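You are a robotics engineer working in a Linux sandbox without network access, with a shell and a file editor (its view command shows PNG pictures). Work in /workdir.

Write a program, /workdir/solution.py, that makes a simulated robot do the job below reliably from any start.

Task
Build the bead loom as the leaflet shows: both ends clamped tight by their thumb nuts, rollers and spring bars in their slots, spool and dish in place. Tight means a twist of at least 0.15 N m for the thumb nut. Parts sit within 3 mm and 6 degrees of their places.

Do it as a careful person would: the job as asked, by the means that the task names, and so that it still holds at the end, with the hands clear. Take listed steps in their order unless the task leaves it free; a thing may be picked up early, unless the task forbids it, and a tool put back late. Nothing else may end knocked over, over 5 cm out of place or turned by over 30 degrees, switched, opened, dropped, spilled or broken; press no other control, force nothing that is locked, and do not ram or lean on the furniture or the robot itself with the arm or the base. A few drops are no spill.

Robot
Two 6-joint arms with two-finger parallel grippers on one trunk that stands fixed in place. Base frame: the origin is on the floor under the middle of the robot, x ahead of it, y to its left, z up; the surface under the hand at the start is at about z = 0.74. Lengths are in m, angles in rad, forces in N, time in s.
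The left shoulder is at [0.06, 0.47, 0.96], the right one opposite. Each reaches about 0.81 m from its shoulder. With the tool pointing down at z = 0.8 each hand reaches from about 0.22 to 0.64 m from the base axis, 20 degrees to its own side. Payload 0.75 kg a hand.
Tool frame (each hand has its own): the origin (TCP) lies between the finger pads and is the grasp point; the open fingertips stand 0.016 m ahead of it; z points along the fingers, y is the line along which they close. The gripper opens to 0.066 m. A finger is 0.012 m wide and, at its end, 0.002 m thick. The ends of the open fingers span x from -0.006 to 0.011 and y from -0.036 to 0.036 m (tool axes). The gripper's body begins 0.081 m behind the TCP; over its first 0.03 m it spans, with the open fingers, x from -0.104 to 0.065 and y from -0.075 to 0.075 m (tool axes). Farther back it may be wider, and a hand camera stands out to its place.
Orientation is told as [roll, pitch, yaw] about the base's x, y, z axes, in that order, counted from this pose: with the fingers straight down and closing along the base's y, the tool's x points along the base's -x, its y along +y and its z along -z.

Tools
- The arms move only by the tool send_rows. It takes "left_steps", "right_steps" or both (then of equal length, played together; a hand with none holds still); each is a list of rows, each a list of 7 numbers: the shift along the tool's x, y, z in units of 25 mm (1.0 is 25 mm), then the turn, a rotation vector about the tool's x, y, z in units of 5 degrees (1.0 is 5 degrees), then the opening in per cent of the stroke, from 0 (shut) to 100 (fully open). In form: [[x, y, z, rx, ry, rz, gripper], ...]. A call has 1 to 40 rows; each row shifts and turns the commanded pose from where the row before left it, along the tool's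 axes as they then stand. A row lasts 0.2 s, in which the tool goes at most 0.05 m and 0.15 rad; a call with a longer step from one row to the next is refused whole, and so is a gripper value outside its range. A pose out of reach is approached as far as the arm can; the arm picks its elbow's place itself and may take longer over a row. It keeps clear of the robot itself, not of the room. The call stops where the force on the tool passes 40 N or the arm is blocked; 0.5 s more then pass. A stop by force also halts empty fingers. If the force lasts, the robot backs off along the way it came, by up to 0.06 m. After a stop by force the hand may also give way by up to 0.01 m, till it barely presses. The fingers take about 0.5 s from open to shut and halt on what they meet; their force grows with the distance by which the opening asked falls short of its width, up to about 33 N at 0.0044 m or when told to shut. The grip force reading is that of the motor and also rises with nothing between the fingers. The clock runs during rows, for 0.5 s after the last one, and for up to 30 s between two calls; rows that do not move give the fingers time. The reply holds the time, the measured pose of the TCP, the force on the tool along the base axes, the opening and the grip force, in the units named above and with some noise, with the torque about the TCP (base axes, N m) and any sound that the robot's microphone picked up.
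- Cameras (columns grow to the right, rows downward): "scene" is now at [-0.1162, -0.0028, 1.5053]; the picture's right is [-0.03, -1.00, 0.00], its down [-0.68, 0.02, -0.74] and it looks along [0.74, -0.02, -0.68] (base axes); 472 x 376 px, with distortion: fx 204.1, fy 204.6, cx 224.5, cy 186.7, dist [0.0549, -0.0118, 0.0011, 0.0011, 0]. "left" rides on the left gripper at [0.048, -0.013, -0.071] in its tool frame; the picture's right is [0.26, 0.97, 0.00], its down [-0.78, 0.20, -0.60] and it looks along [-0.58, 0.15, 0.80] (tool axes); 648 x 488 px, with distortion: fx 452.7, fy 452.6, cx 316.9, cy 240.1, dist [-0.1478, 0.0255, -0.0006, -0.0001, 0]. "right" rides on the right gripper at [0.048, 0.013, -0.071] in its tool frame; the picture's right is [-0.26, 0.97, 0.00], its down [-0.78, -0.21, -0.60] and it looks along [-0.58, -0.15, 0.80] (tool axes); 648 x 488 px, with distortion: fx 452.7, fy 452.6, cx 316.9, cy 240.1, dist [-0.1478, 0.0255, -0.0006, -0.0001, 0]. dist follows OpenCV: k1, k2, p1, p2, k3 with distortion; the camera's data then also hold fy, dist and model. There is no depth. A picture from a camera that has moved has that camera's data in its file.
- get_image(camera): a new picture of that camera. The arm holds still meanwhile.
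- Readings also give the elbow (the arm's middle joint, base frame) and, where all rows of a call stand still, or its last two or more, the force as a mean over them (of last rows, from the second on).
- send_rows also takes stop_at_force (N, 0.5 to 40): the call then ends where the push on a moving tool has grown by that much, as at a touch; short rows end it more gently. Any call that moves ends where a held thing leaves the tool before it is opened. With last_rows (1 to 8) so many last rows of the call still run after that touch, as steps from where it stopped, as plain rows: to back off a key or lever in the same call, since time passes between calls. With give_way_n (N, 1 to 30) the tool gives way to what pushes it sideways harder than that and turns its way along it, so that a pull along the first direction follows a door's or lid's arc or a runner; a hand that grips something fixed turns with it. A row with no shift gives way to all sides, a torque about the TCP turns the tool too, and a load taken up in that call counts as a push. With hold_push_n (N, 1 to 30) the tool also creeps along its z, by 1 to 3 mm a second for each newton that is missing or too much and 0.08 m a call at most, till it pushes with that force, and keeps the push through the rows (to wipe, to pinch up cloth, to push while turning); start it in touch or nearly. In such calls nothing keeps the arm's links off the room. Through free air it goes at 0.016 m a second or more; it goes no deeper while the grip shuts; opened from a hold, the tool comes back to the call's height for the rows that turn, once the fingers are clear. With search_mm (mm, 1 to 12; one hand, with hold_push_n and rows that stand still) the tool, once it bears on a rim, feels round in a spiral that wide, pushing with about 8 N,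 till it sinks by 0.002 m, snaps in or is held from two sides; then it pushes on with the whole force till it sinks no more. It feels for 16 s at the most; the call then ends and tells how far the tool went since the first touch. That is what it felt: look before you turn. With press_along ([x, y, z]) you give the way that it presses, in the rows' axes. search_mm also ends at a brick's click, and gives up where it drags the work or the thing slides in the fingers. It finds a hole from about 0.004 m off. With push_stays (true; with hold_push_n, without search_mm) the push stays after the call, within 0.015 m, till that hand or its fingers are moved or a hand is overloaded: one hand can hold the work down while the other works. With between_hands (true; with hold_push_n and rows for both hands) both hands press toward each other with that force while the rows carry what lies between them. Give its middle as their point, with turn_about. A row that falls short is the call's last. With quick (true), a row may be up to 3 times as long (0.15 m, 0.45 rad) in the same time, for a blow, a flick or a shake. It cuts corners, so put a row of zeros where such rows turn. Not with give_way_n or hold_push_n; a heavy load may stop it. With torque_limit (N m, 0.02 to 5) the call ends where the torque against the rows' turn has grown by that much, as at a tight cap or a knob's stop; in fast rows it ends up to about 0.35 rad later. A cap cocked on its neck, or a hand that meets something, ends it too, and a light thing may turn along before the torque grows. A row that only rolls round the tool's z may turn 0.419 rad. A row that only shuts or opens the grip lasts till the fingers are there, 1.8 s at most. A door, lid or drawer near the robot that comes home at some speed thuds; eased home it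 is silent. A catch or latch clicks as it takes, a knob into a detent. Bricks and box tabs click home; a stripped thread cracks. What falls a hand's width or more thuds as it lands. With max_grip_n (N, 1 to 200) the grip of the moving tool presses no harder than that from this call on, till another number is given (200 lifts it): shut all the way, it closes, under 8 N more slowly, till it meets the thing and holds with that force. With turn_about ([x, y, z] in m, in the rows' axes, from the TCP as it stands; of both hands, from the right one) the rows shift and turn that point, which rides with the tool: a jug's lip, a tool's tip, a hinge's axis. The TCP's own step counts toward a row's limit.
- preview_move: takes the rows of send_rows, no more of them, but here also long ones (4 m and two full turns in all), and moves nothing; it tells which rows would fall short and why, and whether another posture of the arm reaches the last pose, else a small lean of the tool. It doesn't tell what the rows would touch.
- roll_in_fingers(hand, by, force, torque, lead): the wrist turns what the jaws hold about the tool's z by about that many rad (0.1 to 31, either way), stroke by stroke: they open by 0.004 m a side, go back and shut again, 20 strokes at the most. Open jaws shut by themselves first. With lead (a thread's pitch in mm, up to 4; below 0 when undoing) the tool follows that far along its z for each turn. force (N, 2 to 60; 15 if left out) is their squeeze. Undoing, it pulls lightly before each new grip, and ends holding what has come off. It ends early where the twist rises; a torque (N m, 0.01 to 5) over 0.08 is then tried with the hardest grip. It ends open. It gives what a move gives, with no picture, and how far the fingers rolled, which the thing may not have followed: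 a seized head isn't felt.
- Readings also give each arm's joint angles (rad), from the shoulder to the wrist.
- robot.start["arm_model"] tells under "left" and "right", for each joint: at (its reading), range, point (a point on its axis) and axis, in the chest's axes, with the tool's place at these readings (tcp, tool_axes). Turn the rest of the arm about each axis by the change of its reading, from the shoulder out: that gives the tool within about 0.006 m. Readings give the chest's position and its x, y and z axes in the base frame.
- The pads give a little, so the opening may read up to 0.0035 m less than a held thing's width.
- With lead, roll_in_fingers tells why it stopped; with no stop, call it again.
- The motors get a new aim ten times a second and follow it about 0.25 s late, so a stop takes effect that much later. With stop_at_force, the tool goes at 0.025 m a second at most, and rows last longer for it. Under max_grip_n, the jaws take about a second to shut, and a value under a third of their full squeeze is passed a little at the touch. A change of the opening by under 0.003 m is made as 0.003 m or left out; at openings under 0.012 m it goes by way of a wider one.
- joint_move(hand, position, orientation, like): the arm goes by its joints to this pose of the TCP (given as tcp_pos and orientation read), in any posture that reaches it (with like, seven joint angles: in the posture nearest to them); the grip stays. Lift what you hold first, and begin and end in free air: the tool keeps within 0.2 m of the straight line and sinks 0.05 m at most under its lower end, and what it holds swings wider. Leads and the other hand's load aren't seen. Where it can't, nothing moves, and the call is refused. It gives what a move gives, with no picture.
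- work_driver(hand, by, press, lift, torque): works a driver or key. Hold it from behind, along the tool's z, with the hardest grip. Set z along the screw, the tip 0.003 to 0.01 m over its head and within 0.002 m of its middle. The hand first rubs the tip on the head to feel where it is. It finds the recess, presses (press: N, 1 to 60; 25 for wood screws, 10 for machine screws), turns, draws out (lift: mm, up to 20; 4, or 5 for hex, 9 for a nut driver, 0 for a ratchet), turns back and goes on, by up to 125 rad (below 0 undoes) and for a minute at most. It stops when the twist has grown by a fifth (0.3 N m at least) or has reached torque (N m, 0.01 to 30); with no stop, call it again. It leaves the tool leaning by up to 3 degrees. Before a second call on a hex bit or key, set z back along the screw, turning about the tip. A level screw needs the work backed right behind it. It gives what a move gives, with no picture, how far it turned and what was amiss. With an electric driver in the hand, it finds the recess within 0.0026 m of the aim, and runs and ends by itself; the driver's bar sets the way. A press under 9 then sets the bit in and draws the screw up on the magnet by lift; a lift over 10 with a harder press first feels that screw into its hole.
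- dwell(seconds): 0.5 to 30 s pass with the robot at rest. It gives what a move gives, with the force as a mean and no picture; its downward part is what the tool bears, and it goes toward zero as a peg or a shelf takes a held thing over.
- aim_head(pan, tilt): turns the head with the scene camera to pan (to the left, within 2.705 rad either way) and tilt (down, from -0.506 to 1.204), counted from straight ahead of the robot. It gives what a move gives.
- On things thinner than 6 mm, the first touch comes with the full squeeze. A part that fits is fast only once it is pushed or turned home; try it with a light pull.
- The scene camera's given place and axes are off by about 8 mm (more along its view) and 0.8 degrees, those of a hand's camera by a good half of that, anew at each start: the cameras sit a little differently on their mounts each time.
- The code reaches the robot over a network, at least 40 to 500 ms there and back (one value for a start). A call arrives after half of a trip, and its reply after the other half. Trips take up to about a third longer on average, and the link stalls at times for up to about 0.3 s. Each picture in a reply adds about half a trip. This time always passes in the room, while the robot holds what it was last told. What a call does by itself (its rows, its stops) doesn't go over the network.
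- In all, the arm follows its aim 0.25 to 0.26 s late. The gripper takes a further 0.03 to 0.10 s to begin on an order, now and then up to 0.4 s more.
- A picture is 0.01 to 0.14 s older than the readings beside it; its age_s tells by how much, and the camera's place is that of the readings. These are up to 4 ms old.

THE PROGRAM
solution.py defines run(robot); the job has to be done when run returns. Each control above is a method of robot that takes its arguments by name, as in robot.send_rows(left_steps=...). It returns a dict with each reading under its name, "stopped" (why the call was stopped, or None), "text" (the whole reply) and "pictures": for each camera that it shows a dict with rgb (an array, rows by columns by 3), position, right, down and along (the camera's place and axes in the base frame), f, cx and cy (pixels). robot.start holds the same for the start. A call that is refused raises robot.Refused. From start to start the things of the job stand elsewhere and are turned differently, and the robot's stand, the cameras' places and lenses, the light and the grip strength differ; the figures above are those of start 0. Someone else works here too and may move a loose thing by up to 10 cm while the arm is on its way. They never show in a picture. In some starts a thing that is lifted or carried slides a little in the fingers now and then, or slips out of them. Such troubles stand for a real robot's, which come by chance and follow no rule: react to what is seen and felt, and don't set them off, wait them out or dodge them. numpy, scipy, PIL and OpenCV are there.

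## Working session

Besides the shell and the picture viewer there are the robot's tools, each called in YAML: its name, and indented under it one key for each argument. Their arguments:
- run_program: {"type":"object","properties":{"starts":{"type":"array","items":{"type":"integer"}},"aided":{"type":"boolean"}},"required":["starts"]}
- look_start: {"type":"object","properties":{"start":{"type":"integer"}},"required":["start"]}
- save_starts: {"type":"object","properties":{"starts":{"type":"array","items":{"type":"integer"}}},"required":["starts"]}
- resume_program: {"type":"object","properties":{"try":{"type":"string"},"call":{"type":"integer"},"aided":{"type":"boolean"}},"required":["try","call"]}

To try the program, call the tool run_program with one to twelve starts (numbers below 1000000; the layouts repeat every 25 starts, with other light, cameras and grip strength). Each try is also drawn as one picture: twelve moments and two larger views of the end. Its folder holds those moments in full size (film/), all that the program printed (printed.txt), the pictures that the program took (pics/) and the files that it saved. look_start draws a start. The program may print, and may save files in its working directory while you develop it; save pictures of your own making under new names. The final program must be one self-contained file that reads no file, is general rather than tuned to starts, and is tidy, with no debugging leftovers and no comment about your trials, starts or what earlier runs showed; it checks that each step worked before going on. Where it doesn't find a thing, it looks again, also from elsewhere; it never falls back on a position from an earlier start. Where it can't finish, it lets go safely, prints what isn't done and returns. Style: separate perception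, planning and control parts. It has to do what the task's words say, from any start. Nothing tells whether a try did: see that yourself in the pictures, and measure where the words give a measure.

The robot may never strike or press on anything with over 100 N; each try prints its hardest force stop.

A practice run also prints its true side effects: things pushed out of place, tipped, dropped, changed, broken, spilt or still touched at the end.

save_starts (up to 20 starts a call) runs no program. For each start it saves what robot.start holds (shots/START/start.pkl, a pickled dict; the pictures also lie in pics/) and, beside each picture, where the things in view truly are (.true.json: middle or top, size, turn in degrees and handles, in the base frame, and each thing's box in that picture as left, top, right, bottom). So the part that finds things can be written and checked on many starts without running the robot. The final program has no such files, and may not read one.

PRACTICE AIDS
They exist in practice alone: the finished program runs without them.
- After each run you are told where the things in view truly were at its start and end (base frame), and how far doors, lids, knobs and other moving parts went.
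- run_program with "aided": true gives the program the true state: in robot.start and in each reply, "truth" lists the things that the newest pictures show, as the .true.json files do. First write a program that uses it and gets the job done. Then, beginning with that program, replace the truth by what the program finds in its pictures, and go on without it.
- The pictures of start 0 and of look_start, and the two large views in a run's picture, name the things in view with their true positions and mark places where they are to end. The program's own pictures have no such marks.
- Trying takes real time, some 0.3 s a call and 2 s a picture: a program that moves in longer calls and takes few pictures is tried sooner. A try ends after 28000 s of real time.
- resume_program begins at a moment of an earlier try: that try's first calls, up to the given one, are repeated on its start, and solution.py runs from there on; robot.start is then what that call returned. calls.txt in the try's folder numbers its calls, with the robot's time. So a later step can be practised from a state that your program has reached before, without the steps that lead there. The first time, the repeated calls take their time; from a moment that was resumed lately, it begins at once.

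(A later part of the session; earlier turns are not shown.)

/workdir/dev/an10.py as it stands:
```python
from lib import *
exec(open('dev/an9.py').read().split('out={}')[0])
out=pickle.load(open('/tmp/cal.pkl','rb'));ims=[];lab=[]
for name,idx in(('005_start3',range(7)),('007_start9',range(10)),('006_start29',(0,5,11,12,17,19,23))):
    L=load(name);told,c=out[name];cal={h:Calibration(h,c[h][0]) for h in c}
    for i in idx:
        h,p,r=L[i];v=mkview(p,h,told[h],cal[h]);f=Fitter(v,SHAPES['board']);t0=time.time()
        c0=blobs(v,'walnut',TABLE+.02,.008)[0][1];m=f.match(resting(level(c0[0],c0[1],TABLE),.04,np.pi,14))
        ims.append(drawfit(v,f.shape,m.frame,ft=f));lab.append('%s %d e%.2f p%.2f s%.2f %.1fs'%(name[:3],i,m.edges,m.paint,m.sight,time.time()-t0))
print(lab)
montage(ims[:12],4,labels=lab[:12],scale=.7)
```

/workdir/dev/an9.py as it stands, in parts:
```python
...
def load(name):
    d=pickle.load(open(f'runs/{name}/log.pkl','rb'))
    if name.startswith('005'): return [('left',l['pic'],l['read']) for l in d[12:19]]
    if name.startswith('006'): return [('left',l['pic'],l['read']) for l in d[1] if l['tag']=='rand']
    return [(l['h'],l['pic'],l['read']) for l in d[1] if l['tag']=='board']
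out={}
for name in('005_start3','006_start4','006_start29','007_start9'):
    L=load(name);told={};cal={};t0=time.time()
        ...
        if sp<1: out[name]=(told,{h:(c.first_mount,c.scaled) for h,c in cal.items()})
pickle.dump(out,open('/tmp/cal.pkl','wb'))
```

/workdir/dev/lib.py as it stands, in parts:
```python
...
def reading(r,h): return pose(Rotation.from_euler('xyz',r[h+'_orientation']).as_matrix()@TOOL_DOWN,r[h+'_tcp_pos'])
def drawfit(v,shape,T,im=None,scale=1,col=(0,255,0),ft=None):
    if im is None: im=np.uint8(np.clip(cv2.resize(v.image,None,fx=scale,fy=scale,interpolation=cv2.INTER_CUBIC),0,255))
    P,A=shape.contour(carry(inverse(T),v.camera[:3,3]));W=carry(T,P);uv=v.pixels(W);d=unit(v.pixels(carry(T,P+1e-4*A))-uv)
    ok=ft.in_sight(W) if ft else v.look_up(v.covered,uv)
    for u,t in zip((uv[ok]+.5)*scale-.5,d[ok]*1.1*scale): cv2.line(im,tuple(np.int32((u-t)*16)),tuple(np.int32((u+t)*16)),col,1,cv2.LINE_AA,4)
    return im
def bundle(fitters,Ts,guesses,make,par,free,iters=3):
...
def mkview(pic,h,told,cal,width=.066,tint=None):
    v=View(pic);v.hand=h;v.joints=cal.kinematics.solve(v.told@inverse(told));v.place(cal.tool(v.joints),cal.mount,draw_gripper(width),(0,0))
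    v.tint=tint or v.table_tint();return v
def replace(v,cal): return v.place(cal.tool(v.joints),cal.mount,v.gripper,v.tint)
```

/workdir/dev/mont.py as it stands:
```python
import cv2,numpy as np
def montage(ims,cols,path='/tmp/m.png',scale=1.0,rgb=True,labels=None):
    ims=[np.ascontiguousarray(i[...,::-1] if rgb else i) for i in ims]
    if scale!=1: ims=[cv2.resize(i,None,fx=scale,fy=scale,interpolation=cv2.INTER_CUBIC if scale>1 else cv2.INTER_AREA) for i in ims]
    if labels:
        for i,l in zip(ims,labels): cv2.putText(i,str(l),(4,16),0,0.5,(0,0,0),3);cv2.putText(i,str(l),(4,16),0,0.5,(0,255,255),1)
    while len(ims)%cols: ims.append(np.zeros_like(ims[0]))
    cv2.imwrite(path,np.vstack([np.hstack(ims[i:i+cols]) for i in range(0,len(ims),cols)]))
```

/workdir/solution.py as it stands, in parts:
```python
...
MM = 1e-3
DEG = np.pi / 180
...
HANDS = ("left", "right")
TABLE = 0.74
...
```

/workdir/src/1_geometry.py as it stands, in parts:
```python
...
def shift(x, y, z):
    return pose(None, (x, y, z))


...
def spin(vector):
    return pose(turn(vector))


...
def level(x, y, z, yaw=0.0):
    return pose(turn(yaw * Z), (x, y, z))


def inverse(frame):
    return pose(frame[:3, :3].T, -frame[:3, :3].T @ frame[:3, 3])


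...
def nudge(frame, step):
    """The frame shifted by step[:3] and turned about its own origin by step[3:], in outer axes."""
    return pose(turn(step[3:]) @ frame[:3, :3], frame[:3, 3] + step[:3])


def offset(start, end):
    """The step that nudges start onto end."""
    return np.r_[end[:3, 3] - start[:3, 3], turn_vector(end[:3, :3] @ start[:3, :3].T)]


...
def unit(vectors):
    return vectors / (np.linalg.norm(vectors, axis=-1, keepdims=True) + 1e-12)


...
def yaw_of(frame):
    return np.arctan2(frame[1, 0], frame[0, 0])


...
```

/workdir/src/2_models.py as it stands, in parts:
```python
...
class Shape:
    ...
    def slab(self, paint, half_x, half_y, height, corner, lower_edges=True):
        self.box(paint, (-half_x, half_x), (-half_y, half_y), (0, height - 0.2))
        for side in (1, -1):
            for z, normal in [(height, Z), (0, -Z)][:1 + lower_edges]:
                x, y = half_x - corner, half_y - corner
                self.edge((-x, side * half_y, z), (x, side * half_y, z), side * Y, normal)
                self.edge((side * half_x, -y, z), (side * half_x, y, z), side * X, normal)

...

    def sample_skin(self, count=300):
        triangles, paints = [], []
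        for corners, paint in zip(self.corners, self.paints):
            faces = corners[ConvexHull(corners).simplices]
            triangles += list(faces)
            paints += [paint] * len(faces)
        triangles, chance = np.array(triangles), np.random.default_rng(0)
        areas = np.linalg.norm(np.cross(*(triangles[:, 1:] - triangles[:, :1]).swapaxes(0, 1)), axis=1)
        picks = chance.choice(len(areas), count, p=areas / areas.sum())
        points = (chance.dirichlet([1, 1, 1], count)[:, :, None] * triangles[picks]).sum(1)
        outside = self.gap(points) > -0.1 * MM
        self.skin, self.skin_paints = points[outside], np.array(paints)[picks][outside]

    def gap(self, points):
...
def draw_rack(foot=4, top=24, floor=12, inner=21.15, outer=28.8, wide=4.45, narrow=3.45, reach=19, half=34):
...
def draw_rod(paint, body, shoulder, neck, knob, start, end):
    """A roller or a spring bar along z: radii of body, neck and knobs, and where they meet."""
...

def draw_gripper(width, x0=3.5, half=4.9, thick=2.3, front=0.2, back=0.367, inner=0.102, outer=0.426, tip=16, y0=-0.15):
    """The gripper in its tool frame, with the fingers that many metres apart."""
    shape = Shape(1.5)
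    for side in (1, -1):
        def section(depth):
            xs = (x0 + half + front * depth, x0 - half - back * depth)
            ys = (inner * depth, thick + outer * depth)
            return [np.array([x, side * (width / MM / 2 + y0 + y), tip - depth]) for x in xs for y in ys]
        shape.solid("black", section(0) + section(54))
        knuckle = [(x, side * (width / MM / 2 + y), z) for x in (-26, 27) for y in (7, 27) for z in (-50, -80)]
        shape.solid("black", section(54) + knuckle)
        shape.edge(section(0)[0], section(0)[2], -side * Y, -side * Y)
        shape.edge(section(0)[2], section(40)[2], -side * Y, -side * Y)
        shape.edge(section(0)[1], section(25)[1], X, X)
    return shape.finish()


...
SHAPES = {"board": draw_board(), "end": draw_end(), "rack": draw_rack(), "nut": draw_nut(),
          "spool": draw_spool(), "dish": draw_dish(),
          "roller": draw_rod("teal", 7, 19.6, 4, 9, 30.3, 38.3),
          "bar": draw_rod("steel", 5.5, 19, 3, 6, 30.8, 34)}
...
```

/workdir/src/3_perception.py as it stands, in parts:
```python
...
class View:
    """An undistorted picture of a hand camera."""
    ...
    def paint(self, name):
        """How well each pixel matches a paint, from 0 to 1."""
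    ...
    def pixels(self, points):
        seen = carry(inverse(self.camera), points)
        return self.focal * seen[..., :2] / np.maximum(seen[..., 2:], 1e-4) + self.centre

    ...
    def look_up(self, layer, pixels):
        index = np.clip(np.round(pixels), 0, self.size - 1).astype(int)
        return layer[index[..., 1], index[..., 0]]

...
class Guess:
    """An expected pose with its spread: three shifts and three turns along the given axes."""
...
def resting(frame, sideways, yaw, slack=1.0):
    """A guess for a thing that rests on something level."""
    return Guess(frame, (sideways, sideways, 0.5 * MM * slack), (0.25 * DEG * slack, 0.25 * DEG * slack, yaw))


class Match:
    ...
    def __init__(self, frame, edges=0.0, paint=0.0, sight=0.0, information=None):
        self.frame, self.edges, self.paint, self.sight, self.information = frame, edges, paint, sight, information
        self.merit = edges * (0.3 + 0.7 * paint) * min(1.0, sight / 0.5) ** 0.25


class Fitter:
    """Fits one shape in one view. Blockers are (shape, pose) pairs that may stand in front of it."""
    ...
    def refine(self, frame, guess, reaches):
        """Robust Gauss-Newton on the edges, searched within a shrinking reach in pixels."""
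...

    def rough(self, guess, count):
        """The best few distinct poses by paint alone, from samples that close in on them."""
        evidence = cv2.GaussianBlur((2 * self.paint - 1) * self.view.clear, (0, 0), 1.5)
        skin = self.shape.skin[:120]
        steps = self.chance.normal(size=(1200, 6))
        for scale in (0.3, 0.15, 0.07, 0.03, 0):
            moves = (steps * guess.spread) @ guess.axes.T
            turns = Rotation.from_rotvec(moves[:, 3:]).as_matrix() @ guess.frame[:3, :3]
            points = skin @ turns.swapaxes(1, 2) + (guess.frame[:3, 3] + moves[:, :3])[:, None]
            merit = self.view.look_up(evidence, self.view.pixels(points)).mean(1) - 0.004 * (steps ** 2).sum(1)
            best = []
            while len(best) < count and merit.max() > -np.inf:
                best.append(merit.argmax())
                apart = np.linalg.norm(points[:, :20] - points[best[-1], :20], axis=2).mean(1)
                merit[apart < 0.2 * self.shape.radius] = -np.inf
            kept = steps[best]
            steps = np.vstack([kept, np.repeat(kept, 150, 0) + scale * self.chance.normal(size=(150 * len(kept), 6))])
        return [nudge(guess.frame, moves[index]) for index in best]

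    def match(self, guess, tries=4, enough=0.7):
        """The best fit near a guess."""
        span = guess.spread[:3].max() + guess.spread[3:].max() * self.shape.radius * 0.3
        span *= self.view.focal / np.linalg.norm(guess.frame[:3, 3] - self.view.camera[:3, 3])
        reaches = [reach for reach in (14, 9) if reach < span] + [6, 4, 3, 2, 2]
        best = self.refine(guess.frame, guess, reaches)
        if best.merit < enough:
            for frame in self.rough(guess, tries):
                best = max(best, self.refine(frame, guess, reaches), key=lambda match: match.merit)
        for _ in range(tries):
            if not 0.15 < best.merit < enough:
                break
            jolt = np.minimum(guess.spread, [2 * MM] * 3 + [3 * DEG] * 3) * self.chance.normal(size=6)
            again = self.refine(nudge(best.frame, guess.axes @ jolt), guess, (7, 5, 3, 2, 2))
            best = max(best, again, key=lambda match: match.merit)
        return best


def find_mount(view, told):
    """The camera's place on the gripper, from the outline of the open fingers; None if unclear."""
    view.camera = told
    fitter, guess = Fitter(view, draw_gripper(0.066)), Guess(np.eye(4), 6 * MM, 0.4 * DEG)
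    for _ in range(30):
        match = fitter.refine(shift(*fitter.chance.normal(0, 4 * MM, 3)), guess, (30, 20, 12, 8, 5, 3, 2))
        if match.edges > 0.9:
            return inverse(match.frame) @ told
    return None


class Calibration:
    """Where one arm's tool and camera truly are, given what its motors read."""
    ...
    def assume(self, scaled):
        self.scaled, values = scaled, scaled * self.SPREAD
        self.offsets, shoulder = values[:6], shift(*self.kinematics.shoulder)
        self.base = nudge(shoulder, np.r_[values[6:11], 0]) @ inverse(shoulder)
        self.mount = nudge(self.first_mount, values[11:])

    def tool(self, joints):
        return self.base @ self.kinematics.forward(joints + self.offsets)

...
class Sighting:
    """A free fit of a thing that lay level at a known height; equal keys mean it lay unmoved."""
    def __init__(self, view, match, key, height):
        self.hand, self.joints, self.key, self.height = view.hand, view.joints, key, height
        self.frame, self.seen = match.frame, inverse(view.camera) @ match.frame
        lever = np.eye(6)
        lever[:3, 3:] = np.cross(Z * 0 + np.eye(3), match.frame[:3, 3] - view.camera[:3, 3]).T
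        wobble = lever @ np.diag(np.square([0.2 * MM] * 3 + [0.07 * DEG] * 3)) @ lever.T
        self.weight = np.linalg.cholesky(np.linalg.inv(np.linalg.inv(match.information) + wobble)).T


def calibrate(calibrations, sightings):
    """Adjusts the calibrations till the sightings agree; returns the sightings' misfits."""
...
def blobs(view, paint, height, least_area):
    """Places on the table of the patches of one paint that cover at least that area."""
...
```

View /tmp/m.png

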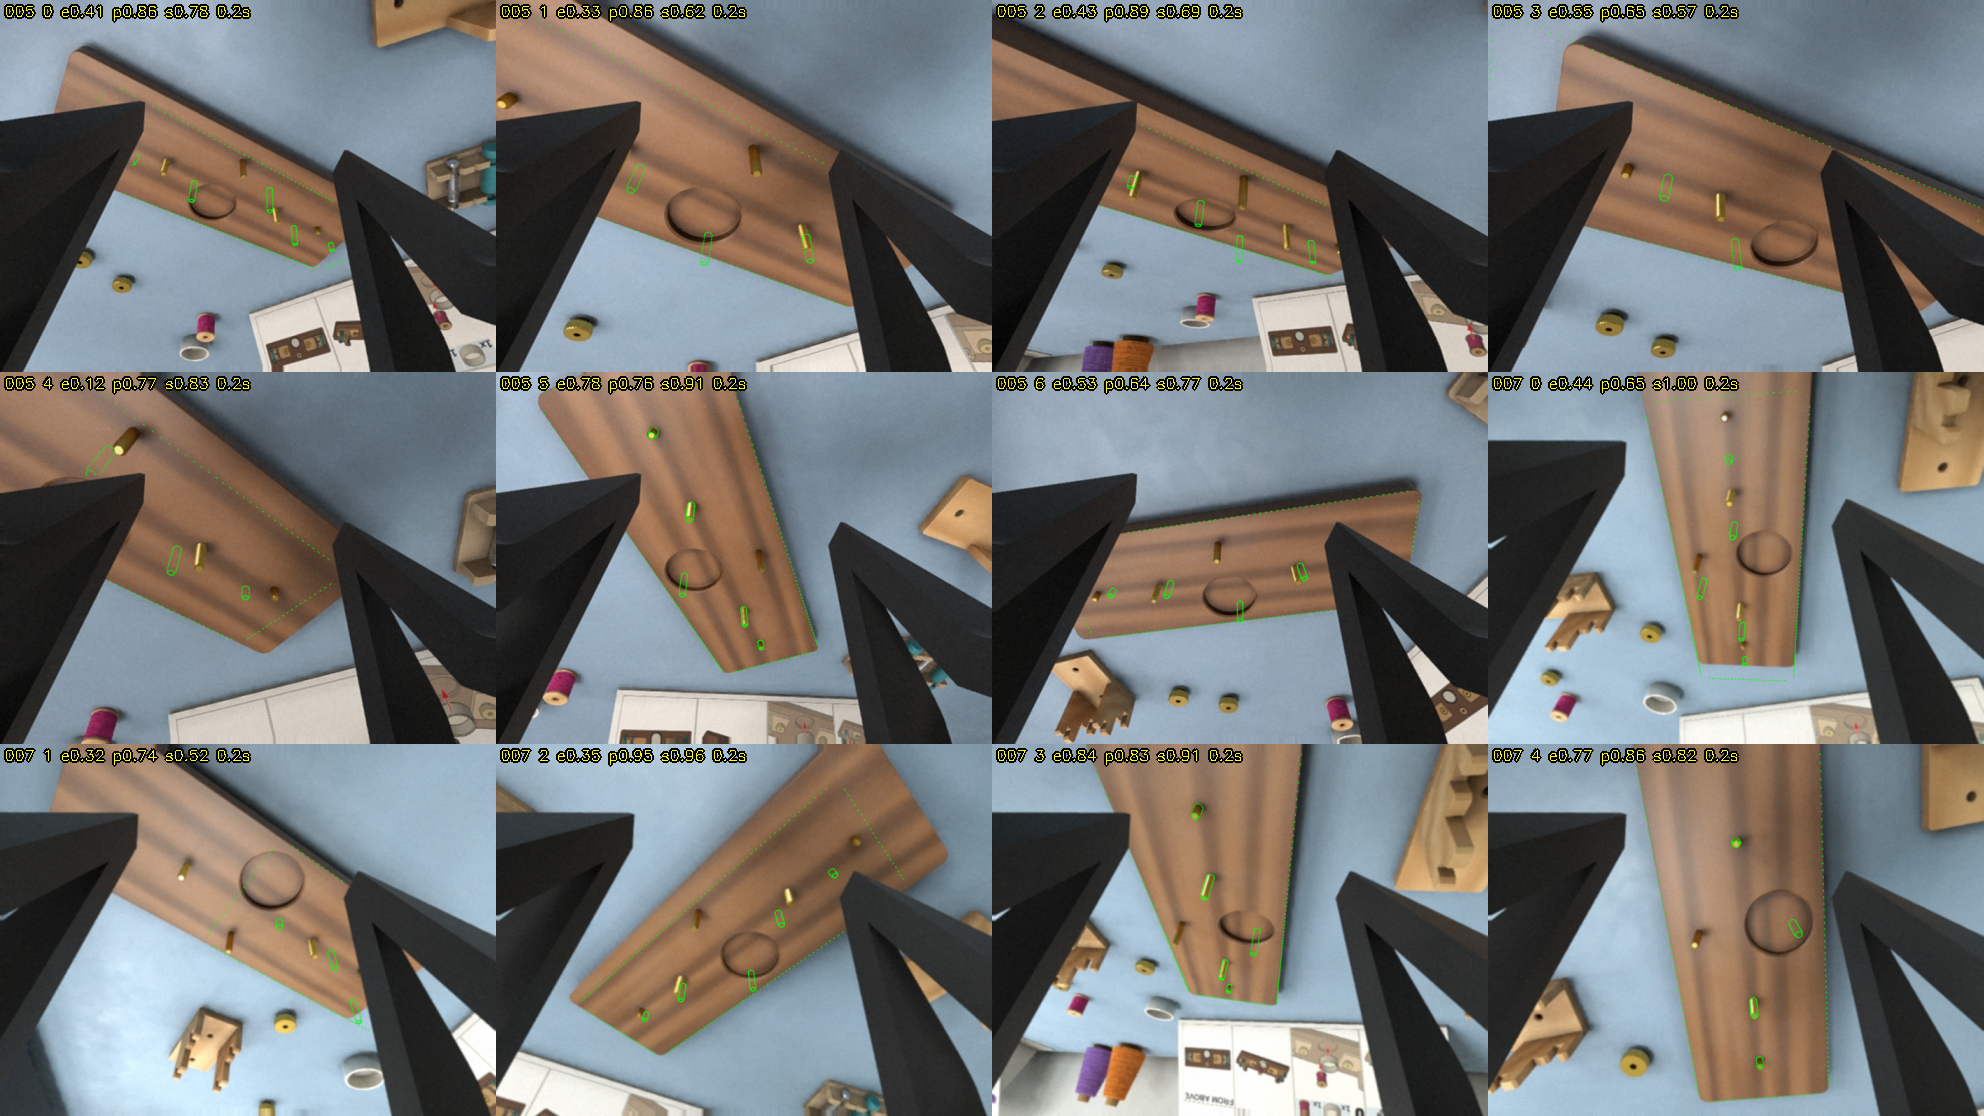

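```bash
cd /workdir; python3 - <<'E'
import re
p='src/2_models.py';s=open(p).read()
s=s.replace("(0, height - 0.2))","(0, height - 1.2))")
s=s.replace("""        areas = np.linalg.norm(np.cross(*(triangles[:, 1:] - triangles[:, :1]).swapaxes(0, 1)), axis=1)
""","""        normals = np.cross(triangles[:, 1] - triangles[:, 0], triangles[:, 2] - triangles[:, 0])
        areas = np.linalg.norm(normals, axis=1)
""").replace("""        self.skin, self.skin_paints = points[outside], np.array(paints)[picks][outside]
""","""        self.skin, self.skin_normals = points[outside], unit(normals[picks][outside])
        self.skin_paints = np.array(paints)[picks][outside]
""").replace("count=300","count=400")
open(p,'w').write(s)
p='src/3_perception.py';s=open(p).read()
a=s.index('    def rough(');b=s.index('def find_mount')
s=s[:a]+'''    def rough(self, guess, count):
        """The few distinct poses that cover most of the paint, from samples that close in on them."""
        view, skin = self.view, self.shape.skin[:200]
        evidence = cv2.GaussianBlur((1.3 * self.paint - 0.7 * view.paint("table") - 0.3) * view.clear, (0, 0), 1.5)
        eye = view.camera[:3, 3]

        def cover(moves):
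            turns = (Rotation.from_rotvec(moves[:, 3:]).as_matrix() @ guess.frame[:3, :3]).swapaxes(1, 2)
            points = skin @ turns + (guess.frame[:3, 3] + moves[:, :3])[:, None]
            rays = points - eye
            areas = np.abs((self.shape.skin_normals[:200] @ turns * rays).sum(2)) / (rays ** 2).sum(2) ** 1.5
            return points, areas

        whole = cover(np.zeros((1, 6)))[1].sum()
        steps = self.chance.normal(size=(800, 6))
        scales = np.minimum(1, np.r_[[self.shape.radius] * 3, [1] * 3] / guess.spread)
        for scale in (0.5, 0.35, 0.25, 0.15, 0.1, 0.06, 0):
            moves = (steps * guess.spread) @ guess.axes.T
            points, areas = cover(moves)
            merit = (view.look_up(evidence, view.pixels(points)) * areas).sum(1) / whole - 0.01 * (steps ** 2).sum(1)
            best = []
            while len(best) < count and merit.max() > -np.inf:
                best.append(merit.argmax())
                apart = np.linalg.norm(points[:, :20] - points[best[-1], :20], axis=2).mean(1)
                merit[apart < 0.2 * self.shape.radius] = -np.inf
            kept = np.repeat(steps[best], 80, 0)
            noise = self.chance.normal(size=kept.shape) * self.chance.uniform(0.2, 1.2, (len(kept), 1))
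            steps = np.vstack([steps[best], kept + scale * scales * noise])
        return [nudge(guess.frame, moves[index]) for index in best]

    def match(self, guess, tries=4, enough=0.7):
        """The best fit near a guess."""
        span = guess.spread[:3].max() + guess.spread[3:].max() * self.shape.radius * 0.3
        size = self.view.focal / np.linalg.norm(guess.frame[:3, 3] - self.view.camera[:3, 3])
        widest = size * min(1.5 * span, 0.2 * self.shape.radius)
        reaches = [reach for reach in (24, 18, 13, 9) if reach < widest] + [6, 4, 3, 2, 2]
        best = self.refine(guess.frame, guess, reaches)
        if best.merit < enough:
            for frame in self.rough(guess, tries):
                best = max(best, self.refine(frame, guess, reaches), key=lambda match: match.merit)
        for _ in range(2 * tries):
            if not 0.1 < best.merit < enough:
                break
            most = np.r_[[0.04 * self.shape.radius + MM] * 3, [3 * DEG] * 3]
            jolt = guess.axes @ (np.minimum(guess.spread, most) * self.chance.normal(size=6))
            again = self.refine(nudge(best.frame, jolt), guess, reaches[-7:])
            best = max(best, again, key=lambda match: match.merit)
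        return best


'''+s[b:]
open(p,'w').write(s)
E
sed -i 's/np.pi,14))$/np.pi,14));m=max(m,f.refine(m.frame@spin(np.pi*Z),resting(m.frame@spin(np.pi*Z),.04,1,14),(9,6,4,3,2,2)),key=lambda m:m.merit)/' dev/an10.py; python3 dev/an10.py
```

```text
['005 0 e0.98 p0.82 s0.79 0.3s', '005 1 e0.48 p0.74 s0.53 0.5s', '005 2 e0.53 p0.81 s0.63 0.5s', '005 3 e0.56 p0.69 s0.56 0.4s', '005 4 e0.53 p0.78 s0.80 0.5s', '005 5 e0.93 p0.83 s0.91 0.6s', '005 6 e0.98 p0.73 s0.76 0.3s', '007 0 e0.95 p0.78 s0.92 0.3s', '007 1 e0.97 p0.54 s0.66 0.5s', '007 2 e0.91 p0.86 s0.95 0.3s', '007 3 e0.96 p0.84 s0.92 0.3s', '007 4 e0.89 p0.79 s0.83 0.3s', '007 5 e0.96 p0.90 s0.83 0.3s', '007 6 e0.84 p0.88 s0.72 0.3s', '007 7 e0.91 p0.92 s0.91 0.3s', '007 8 e0.65 p0.92 s0.67 0.5s', '007 9 e0.45 p0.81 s0.58 0.5s', '006 0 e0.94 p0.72 s0.98 0.3s', '006 5 e0.77 p0.89 s0.81 0.5s', '006 11 e0.58 p0.80 s0.64 0.4s', '006 12 e0.26 p0.90 s0.76 0.5s', '006 17 e0.78 p0.90 s0.67 0.5s', '006 19 e0.82 p0.90 s0.91 0.3s', '006 23 e0.93 p0.72 s0.97 0.3s']
```

```bash
cd /workdir; sed -i 's|self.merit = edges \* (0.3 + 0.7 \* paint) \* min(1.0, sight / 0.5) \*\* 0.25|self.merit = edges * min(1.0, 0.2 + 1.3 * paint) * min(1.0, sight / 0.5) ** 0.25|; s|lever\[:3, 3:\] = np.cross(Z \* 0 + np.eye(3)|lever[:3, 3:] = np.cross(np.eye(3)|' src/3_perception.py; sed -i 's/x0=3.5, half/x0=4.3, half/' src/2_models.py
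cat > dev/an11.py <<'E'
from lib import *
exec(open('dev/an9.py').read().split('out={}')[0])
out={};SP=Calibration.SPREAD.copy();U=np.r_[[DEG]*6,[MM]*3,[DEG]*2,[MM]*3,[DEG]*3]
for name in('005_start3','006_start4','006_start29','007_start9'):
    L=load(name);told={};cal={};t0=time.time();Calibration.SPREAD=SP.copy()
    for h in HANDS:
        Lh=[l for l in L if l[0]==h] or L;told[h]=inverse(reading(Lh[0][2],Lh[0][0]))@View(Lh[0][1]).told
        cal[h]=Calibration(h,find_mount(View(Lh[0][1]),told[h]))
    V=[mkview(p,h,told[h],cal[h]) for h,p,r in L];S=[];qs=[];B=None
    for v in V:
        replace(v,cal[v.hand]);f=Fitter(v,SHAPES['board']);n=sum(s.hand==v.hand for s in S)
        if B is None: c=blobs(v,'walnut',TABLE+.02,.008)[0][1];g=resting(level(c[0],c[1],TABLE),.04,np.pi,14)
        else: g=resting(B,.02/(1+n),.06/(1+n),14/(1+n)) if n<3 else resting(B,.005,.02,6)
        m=f.match(g,enough=.8)
        if B is None: m=max(m,f.refine(m.frame@spin(np.pi*Z),resting(m.frame@spin(np.pi*Z),.04,1,14),(9,6,4,3,2,2)),key=lambda m:m.merit)
        qs.append(m.merit)
        if m.merit>.7:
            m=f.refine(m.frame,Guess(m.frame,.05,.3),(3,2,2));S.append(Sighting(v,m,0,TABLE))
            if n<5: calibrate(cal,S)
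            B=cal[v.hand].tool(v.joints)@cal[v.hand].mount@S[-1].seen;B=level(*B[:2,3],TABLE,yaw_of(B))
    print(name,np.array(qs),time.time()-t0)
    for sp in(.3,5):
        Calibration.SPREAD[11:14]=sp*MM;Calibration.SPREAD[14:]=(.2 if sp<1 else .6)*DEG
        for c in cal.values(): c.assume(c.scaled*0)
        e=calibrate(cal,S);print('sp',sp,'misfit',e.round(1))
        for h in set(l[0] for l in L): print('   ',h,cal[h].scaled*Calibration.SPREAD/U,'first',offset(told[h],cal[h].first_mount)/U[11:])
        if sp<1: out[name]=(told,{h:(c.first_mount,c.scaled) for h,c in cal.items()})
pickle.dump(out,open('/tmp/cal.pkl','wb'))
E
python3 dev/an11.py
```

```text
005_start3 [0.98 0.82 0.92 0.98 0.53 0.93 0.98] 1.8567554950714111
sp 0.3 misfit [1.  2.9 1.2 1.7 1.2 1.6]
    left [-0.02  0.12 -0.09  1.75  1.11 -2.52  0.    0.   -1.46 -0.01 -0.06 -0.18  0.02  0.08  0.03 -0.37 -0.01] first [ 5.06 -1.28 -5.78 -0.11  0.18  0.19]
sp 5 misfit [0.8 2.8 1.2 1.5 1.2 1. ]
    left [-0.01 -0.03  0.23  1.75  0.92 -2.3   0.    0.    1.37  0.02 -0.04 -0.26  0.14  2.42  0.04 -0.4  -0.21] first [ 5.06 -1.28 -5.78 -0.11  0.18  0.19]
006_start4 [0.96 0.75 0.96 0.92 0.94 0.79 0.82 0.88 0.91 0.92 0.97 0.89 0.68 0.95 0.83 0.93 0.87 0.84 0.95 0.84 0.85 0.76 0.95 0.95 0.93 0.7 ] 4.346458911895752
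sp 0.3 misfit [2.1 4.1 1.3 1.3 2.2 1.7 1.4 0.7 1.5 0.8 0.9 2.1 1.1 1.6 0.9 1.7 1.4 2.2 1.6 1.5 2.1 1.  2.4 1.4 3. ]
    left [ 0.08 -0.44  0.01  0.08 -1.91  0.81  0.    0.   -0.16  0.08  0.19  0.07  0.17  0.05  0.23 -0.21 -0.06] first [-1.23  4.33 -4.64 -0.38  0.51  0.22]
sp 5 misfit [2.2 4.  1.3 1.4 2.2 1.7 1.5 0.7 1.5 0.8 1.  2.1 1.1 1.5 1.  1.8 1.5 2.2 1.5 1.5 2.1 1.  2.4 1.4 3. ]
    left [ 0.07 -0.44  0.02  0.08 -1.92  0.71  0.    0.    0.07  0.09  0.2   0.12  0.32  0.22  0.24 -0.21  0.06] first [-1.23  4.33 -4.64 -0.38  0.51  0.22]
006_start29 [0.95 0.87 0.94 0.92 0.93 0.79 0.78 0.87 0.9  0.92 0.94 0.84 0.64 0.87 0.82 0.9  0.92 0.79 0.95 0.83 0.9  0.88 0.95 0.93 0.9  0.82] 3.6455631256103516
sp 0.3 misfit [2.  4.3 1.9 1.2 1.8 1.3 1.1 1.2 1.2 1.1 0.8 2.3 1.6 2.5 0.6 1.1 1.6 2.5 1.1 1.7 2.2 1.  2.  1.1 4. ]
    left [ 0.09 -0.42  0.05  0.02 -1.97  0.76  0.    0.   -0.07  0.03  0.15  0.38 -0.18  0.05  0.17 -0.29  0.05] first [ 2.81  2.15 -0.06 -0.2   0.27 -0.65]
sp 5 misfit [2.1 4.2 1.9 1.3 1.8 1.5 1.3 1.3 1.2 1.1 0.9 2.4 1.7 2.4 0.6 1.1 1.8 2.5 1.1 1.6 2.1 1.  2.  1.2 3.8]
    left [ 0.08 -0.45  0.08  0.02 -1.99  0.72  0.    0.    0.22  0.05  0.17  0.45 -0.19  0.26  0.17 -0.31  0.07] first [ 2.81  2.15 -0.06 -0.2   0.27 -0.65]
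007_start9 [0.95 0.88 0.91 0.96 0.89 0.95 0.84 0.91 0.8  0.92] 3.897642135620117
sp 0.3 misfit [0.9 3.3 1.7 1.3 1.2 1.7 0.4 1.2 7.4 1.7]
    right [-0.96 -0.06  0.47  3.66 -1.78 -2.58 -1.54 -4.07  3.96  0.03  0.02 -0.15 -0.09 -0.05 -0.01 -0.29 -0.  ] first [ 3.14 -3.12  0.12  0.48  0.1   0.27]
    left [ 1.94 -0.07  0.08 -5.74 -0.08 -1.49  1.54  4.07  3.16 -0.2   0.2  -0.03 -0.21 -0.01  0.17 -0.13  0.06] first [-6.9   0.89 -2.51 -0.05 -0.05 -0.18]
sp 5 misfit [1.  3.3 1.7 1.2 1.3 1.5 0.6 0.5 7.3 1.4]
    right [-0.93  0.23 -0.05  3.64 -1.54 -2.59 -1.74 -4.5   1.05  0.01  0.03 -0.51 -1.41 -3.29 -0.04 -0.31 -0.22] first [ 3.14 -3.12  0.12  0.48  0.1   0.27]
    left [ 2.04 -0.04 -0.02 -5.74  0.01 -1.51  1.74  4.5   2.24 -0.19  0.21 -0.05 -0.92 -0.64  0.17 -0.17 -0.13] first [-6.9   0.89 -2.51 -0.05 -0.05 -0.18]
```

```bash
cd /workdir; cat > dev/an12.py <<'E'
from lib import *
exec(open('dev/an9.py').read().split('out={}')[0])
out=pickle.load(open('/tmp/cal.pkl','rb'))
def cals(name):
    told,c=out[name];cal={h:Calibration(h,c[h][0]) for h in c}
    for h in c: cal[h].assume(c[h][1])
    return told,cal
F=[]
for name,h,i in(('006_start4','left',0),('006_start29','left',0),('005_start3','left',0),('007_start9','right',6)):
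    told,cal=cals(name);v=View(load(name)[i][1]);v.camera=cal[h].mount;F.append(Fitter(v,draw_gripper(.066)))
g=Guess(np.eye(4),.15*MM,.03*DEG)
bundle(F,[np.eye(4)]*4,[g]*4,lambda **k:draw_gripper(.066,**k),dict(x0=4.3,half=4.9,thick=2.3,front=.2,back=.367,inner=.102,outer=.426,tip=16,y0=-.15),['x0','front','back'])
m,log=pickle.load(open('runs/007_start9/log.pkl','rb'));told,cal=cals('007_start9')
V=[mkview(l['pic'],'left',told['left'],cal['left']) for l in log[18:23]]
LIE=spin(np.pi/2*X)
def rods(R): return [(k,R@shift(x*MM,0,z*MM)@LIE) for k,x,z in(('roller',-57,16),('bar',-19,15),('roller',19,16),('bar',57,15))]
F=[];Ts=[];Gs=[]
for v in V:
    R=level(.614,.325,TABLE,-92*DEG)
    f=Fitter(v,SHAPES['rack']);g=resting(R,.012,.08,2);m=f.match(g,tries=6);f.blockers=[(SHAPES[k],T) for k,T in rods(m.frame)];m=f.match(resting(m.frame,.003,.02,2),tries=6)
    print(m.edges,m.paint,m.frame[:3,3]*1e3,yaw_of(m.frame)/DEG);F.append(f);Ts.append(m.frame);Gs.append(resting(m.frame,.003,.02,2))
par,Ts=bundle(F,Ts,Gs,draw_rack,dict(foot=4,top=24,floor=12,inner=21.15,outer=28.8,wide=4.45,narrow=3.45,reach=19,half=34),['foot','top','inner','outer','wide','narrow','half'])
rack=draw_rack(**par);ims=[drawfit(f.view,rack,T,scale=1.5,ft=f) for f,T in zip(F,Ts)]
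for kind,par,paint in(('roller',dict(body=7,shoulder=19.6,neck=4,knob=9,start=30.3,end=38.3),'teal'),('bar',dict(body=5.5,shoulder=19,neck=3,knob=6,start=30.8,end=34),'steel')):
    F2=[];T2=[];G2=[];I=[]
    for i,(v,R) in enumerate(zip(V,Ts)):
        for k,T in rods(R):
            if k!=kind: continue
            f=Fitter(v,SHAPES[k],[(rack,R)]);g=Guess(T,(.5*MM,1.5*MM,.5*MM),(.3*DEG,.01,1*DEG),R[:3,:3]);m=f.match(g)
            print(k,i,'%.2f %.2f %.2f'%(m.edges,m.paint,m.sight),(inverse(R)@m.frame)[:3,3]*1e3)
            if m.sight>.6: F2.append(f);T2.append(m.frame);G2.append(g);I.append(i)
    par,T2=bundle(F2,T2,G2,lambda **k:draw_rod(paint,**k),par,list(par))
    for f,T,i in zip(F2,T2,I): drawfit(f.view,draw_rod(paint,**par),T,ims[i],1.5,(255,0,0),f)
montage([ims[i][:620,150:1000] for i in(0,1,2,3)],2)
E
python3 dev/an12.py
```

```text
{'x0': 3.796, 'half': 4.9, 'thick': 2.3, 'front': 0.204, 'back': 0.363, 'inner': 0.102, 'outer': 0.426, 'tip': 16.0, 'y0': -0.15} med 0.09
0.67636275 0.9003166556358337 [613.69 325.88 742.11] -91.93103515413546
0.5747878 0.9084179997444153 [613.87 326.03 741.73] -91.95814353687565
0.66856074 0.8316502571105957 [614.27 326.95 740.99] -91.77112224838304
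0.71968466 0.8010662198066711 [615.17 327.03 740.93] -91.73607997121115
0.63323087 0.8451822996139526 [614.36 325.58 740.88] -91.9926301011841
{'foot': 7.514, 'top': 24.997, 'floor': 12.0, 'inner': 20.934, 'outer': 28.912, 'wide': 4.522, 'narrow': 4.523, 'reach': 19.0, 'half': 35.231} med 0.35
roller 0 0.59 0.60 0.42 [-57.1   -0.19  16.13]
roller 0 0.53 0.73 0.80 [19.42 -0.13 16.28]
roller 1 0.68 0.71 0.30 [-57.18   0.34  15.94]
roller 1 0.49 0.72 0.74 [19.32 -0.34 16.21]
roller 2 0.51 0.75 0.56 [-56.71  -0.62  16.21]
roller 2 0.53 0.64 0.76 [18.77 -0.64 16.48]
roller 3 0.45 0.72 0.75 [-56.27   0.76  15.48]
roller 3 0.47 0.55 0.85 [19.45 -0.33 17.34]
roller 4 0.62 0.63 0.74 [-57.82   1.15  16.97]
roller 4 0.55 0.75 0.70 [18.82  1.86 16.33]
{'body': 8.097, 'shoulder': 19.669, 'neck': 4.127, 'knob': 8.679, 'start': 29.708, 'end': 38.155} med 0.43
bar 0 0.60 0.61 0.89 [-19.73   0.75  14.82]
bar 0 0.61 0.71 0.79 [56.51  0.11 15.05]
bar 1 0.60 0.61 0.85 [-19.77   0.64  15.22]
bar 1 0.57 0.71 0.67 [57.48  1.27 14.73]
bar 2 0.65 0.71 0.81 [-19.53   0.76  14.17]
bar 2 0.62 0.68 0.78 [57.12  0.25 14.98]
bar 3 0.66 0.65 0.86 [-19.02   0.41  13.9 ]
bar 3 0.70 0.65 0.77 [57.37  0.46 14.53]
bar 4 0.57 0.65 0.75 [-20.36   1.1   15.78]
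bar 4 0.68 0.75 0.86 [56.24  1.7  15.11]
{'body': 5.382, 'shoulder': 19.111, 'neck': 2.966, 'knob': 5.493, 'start': 31.572, 'end': 33.683} med 0.50
```

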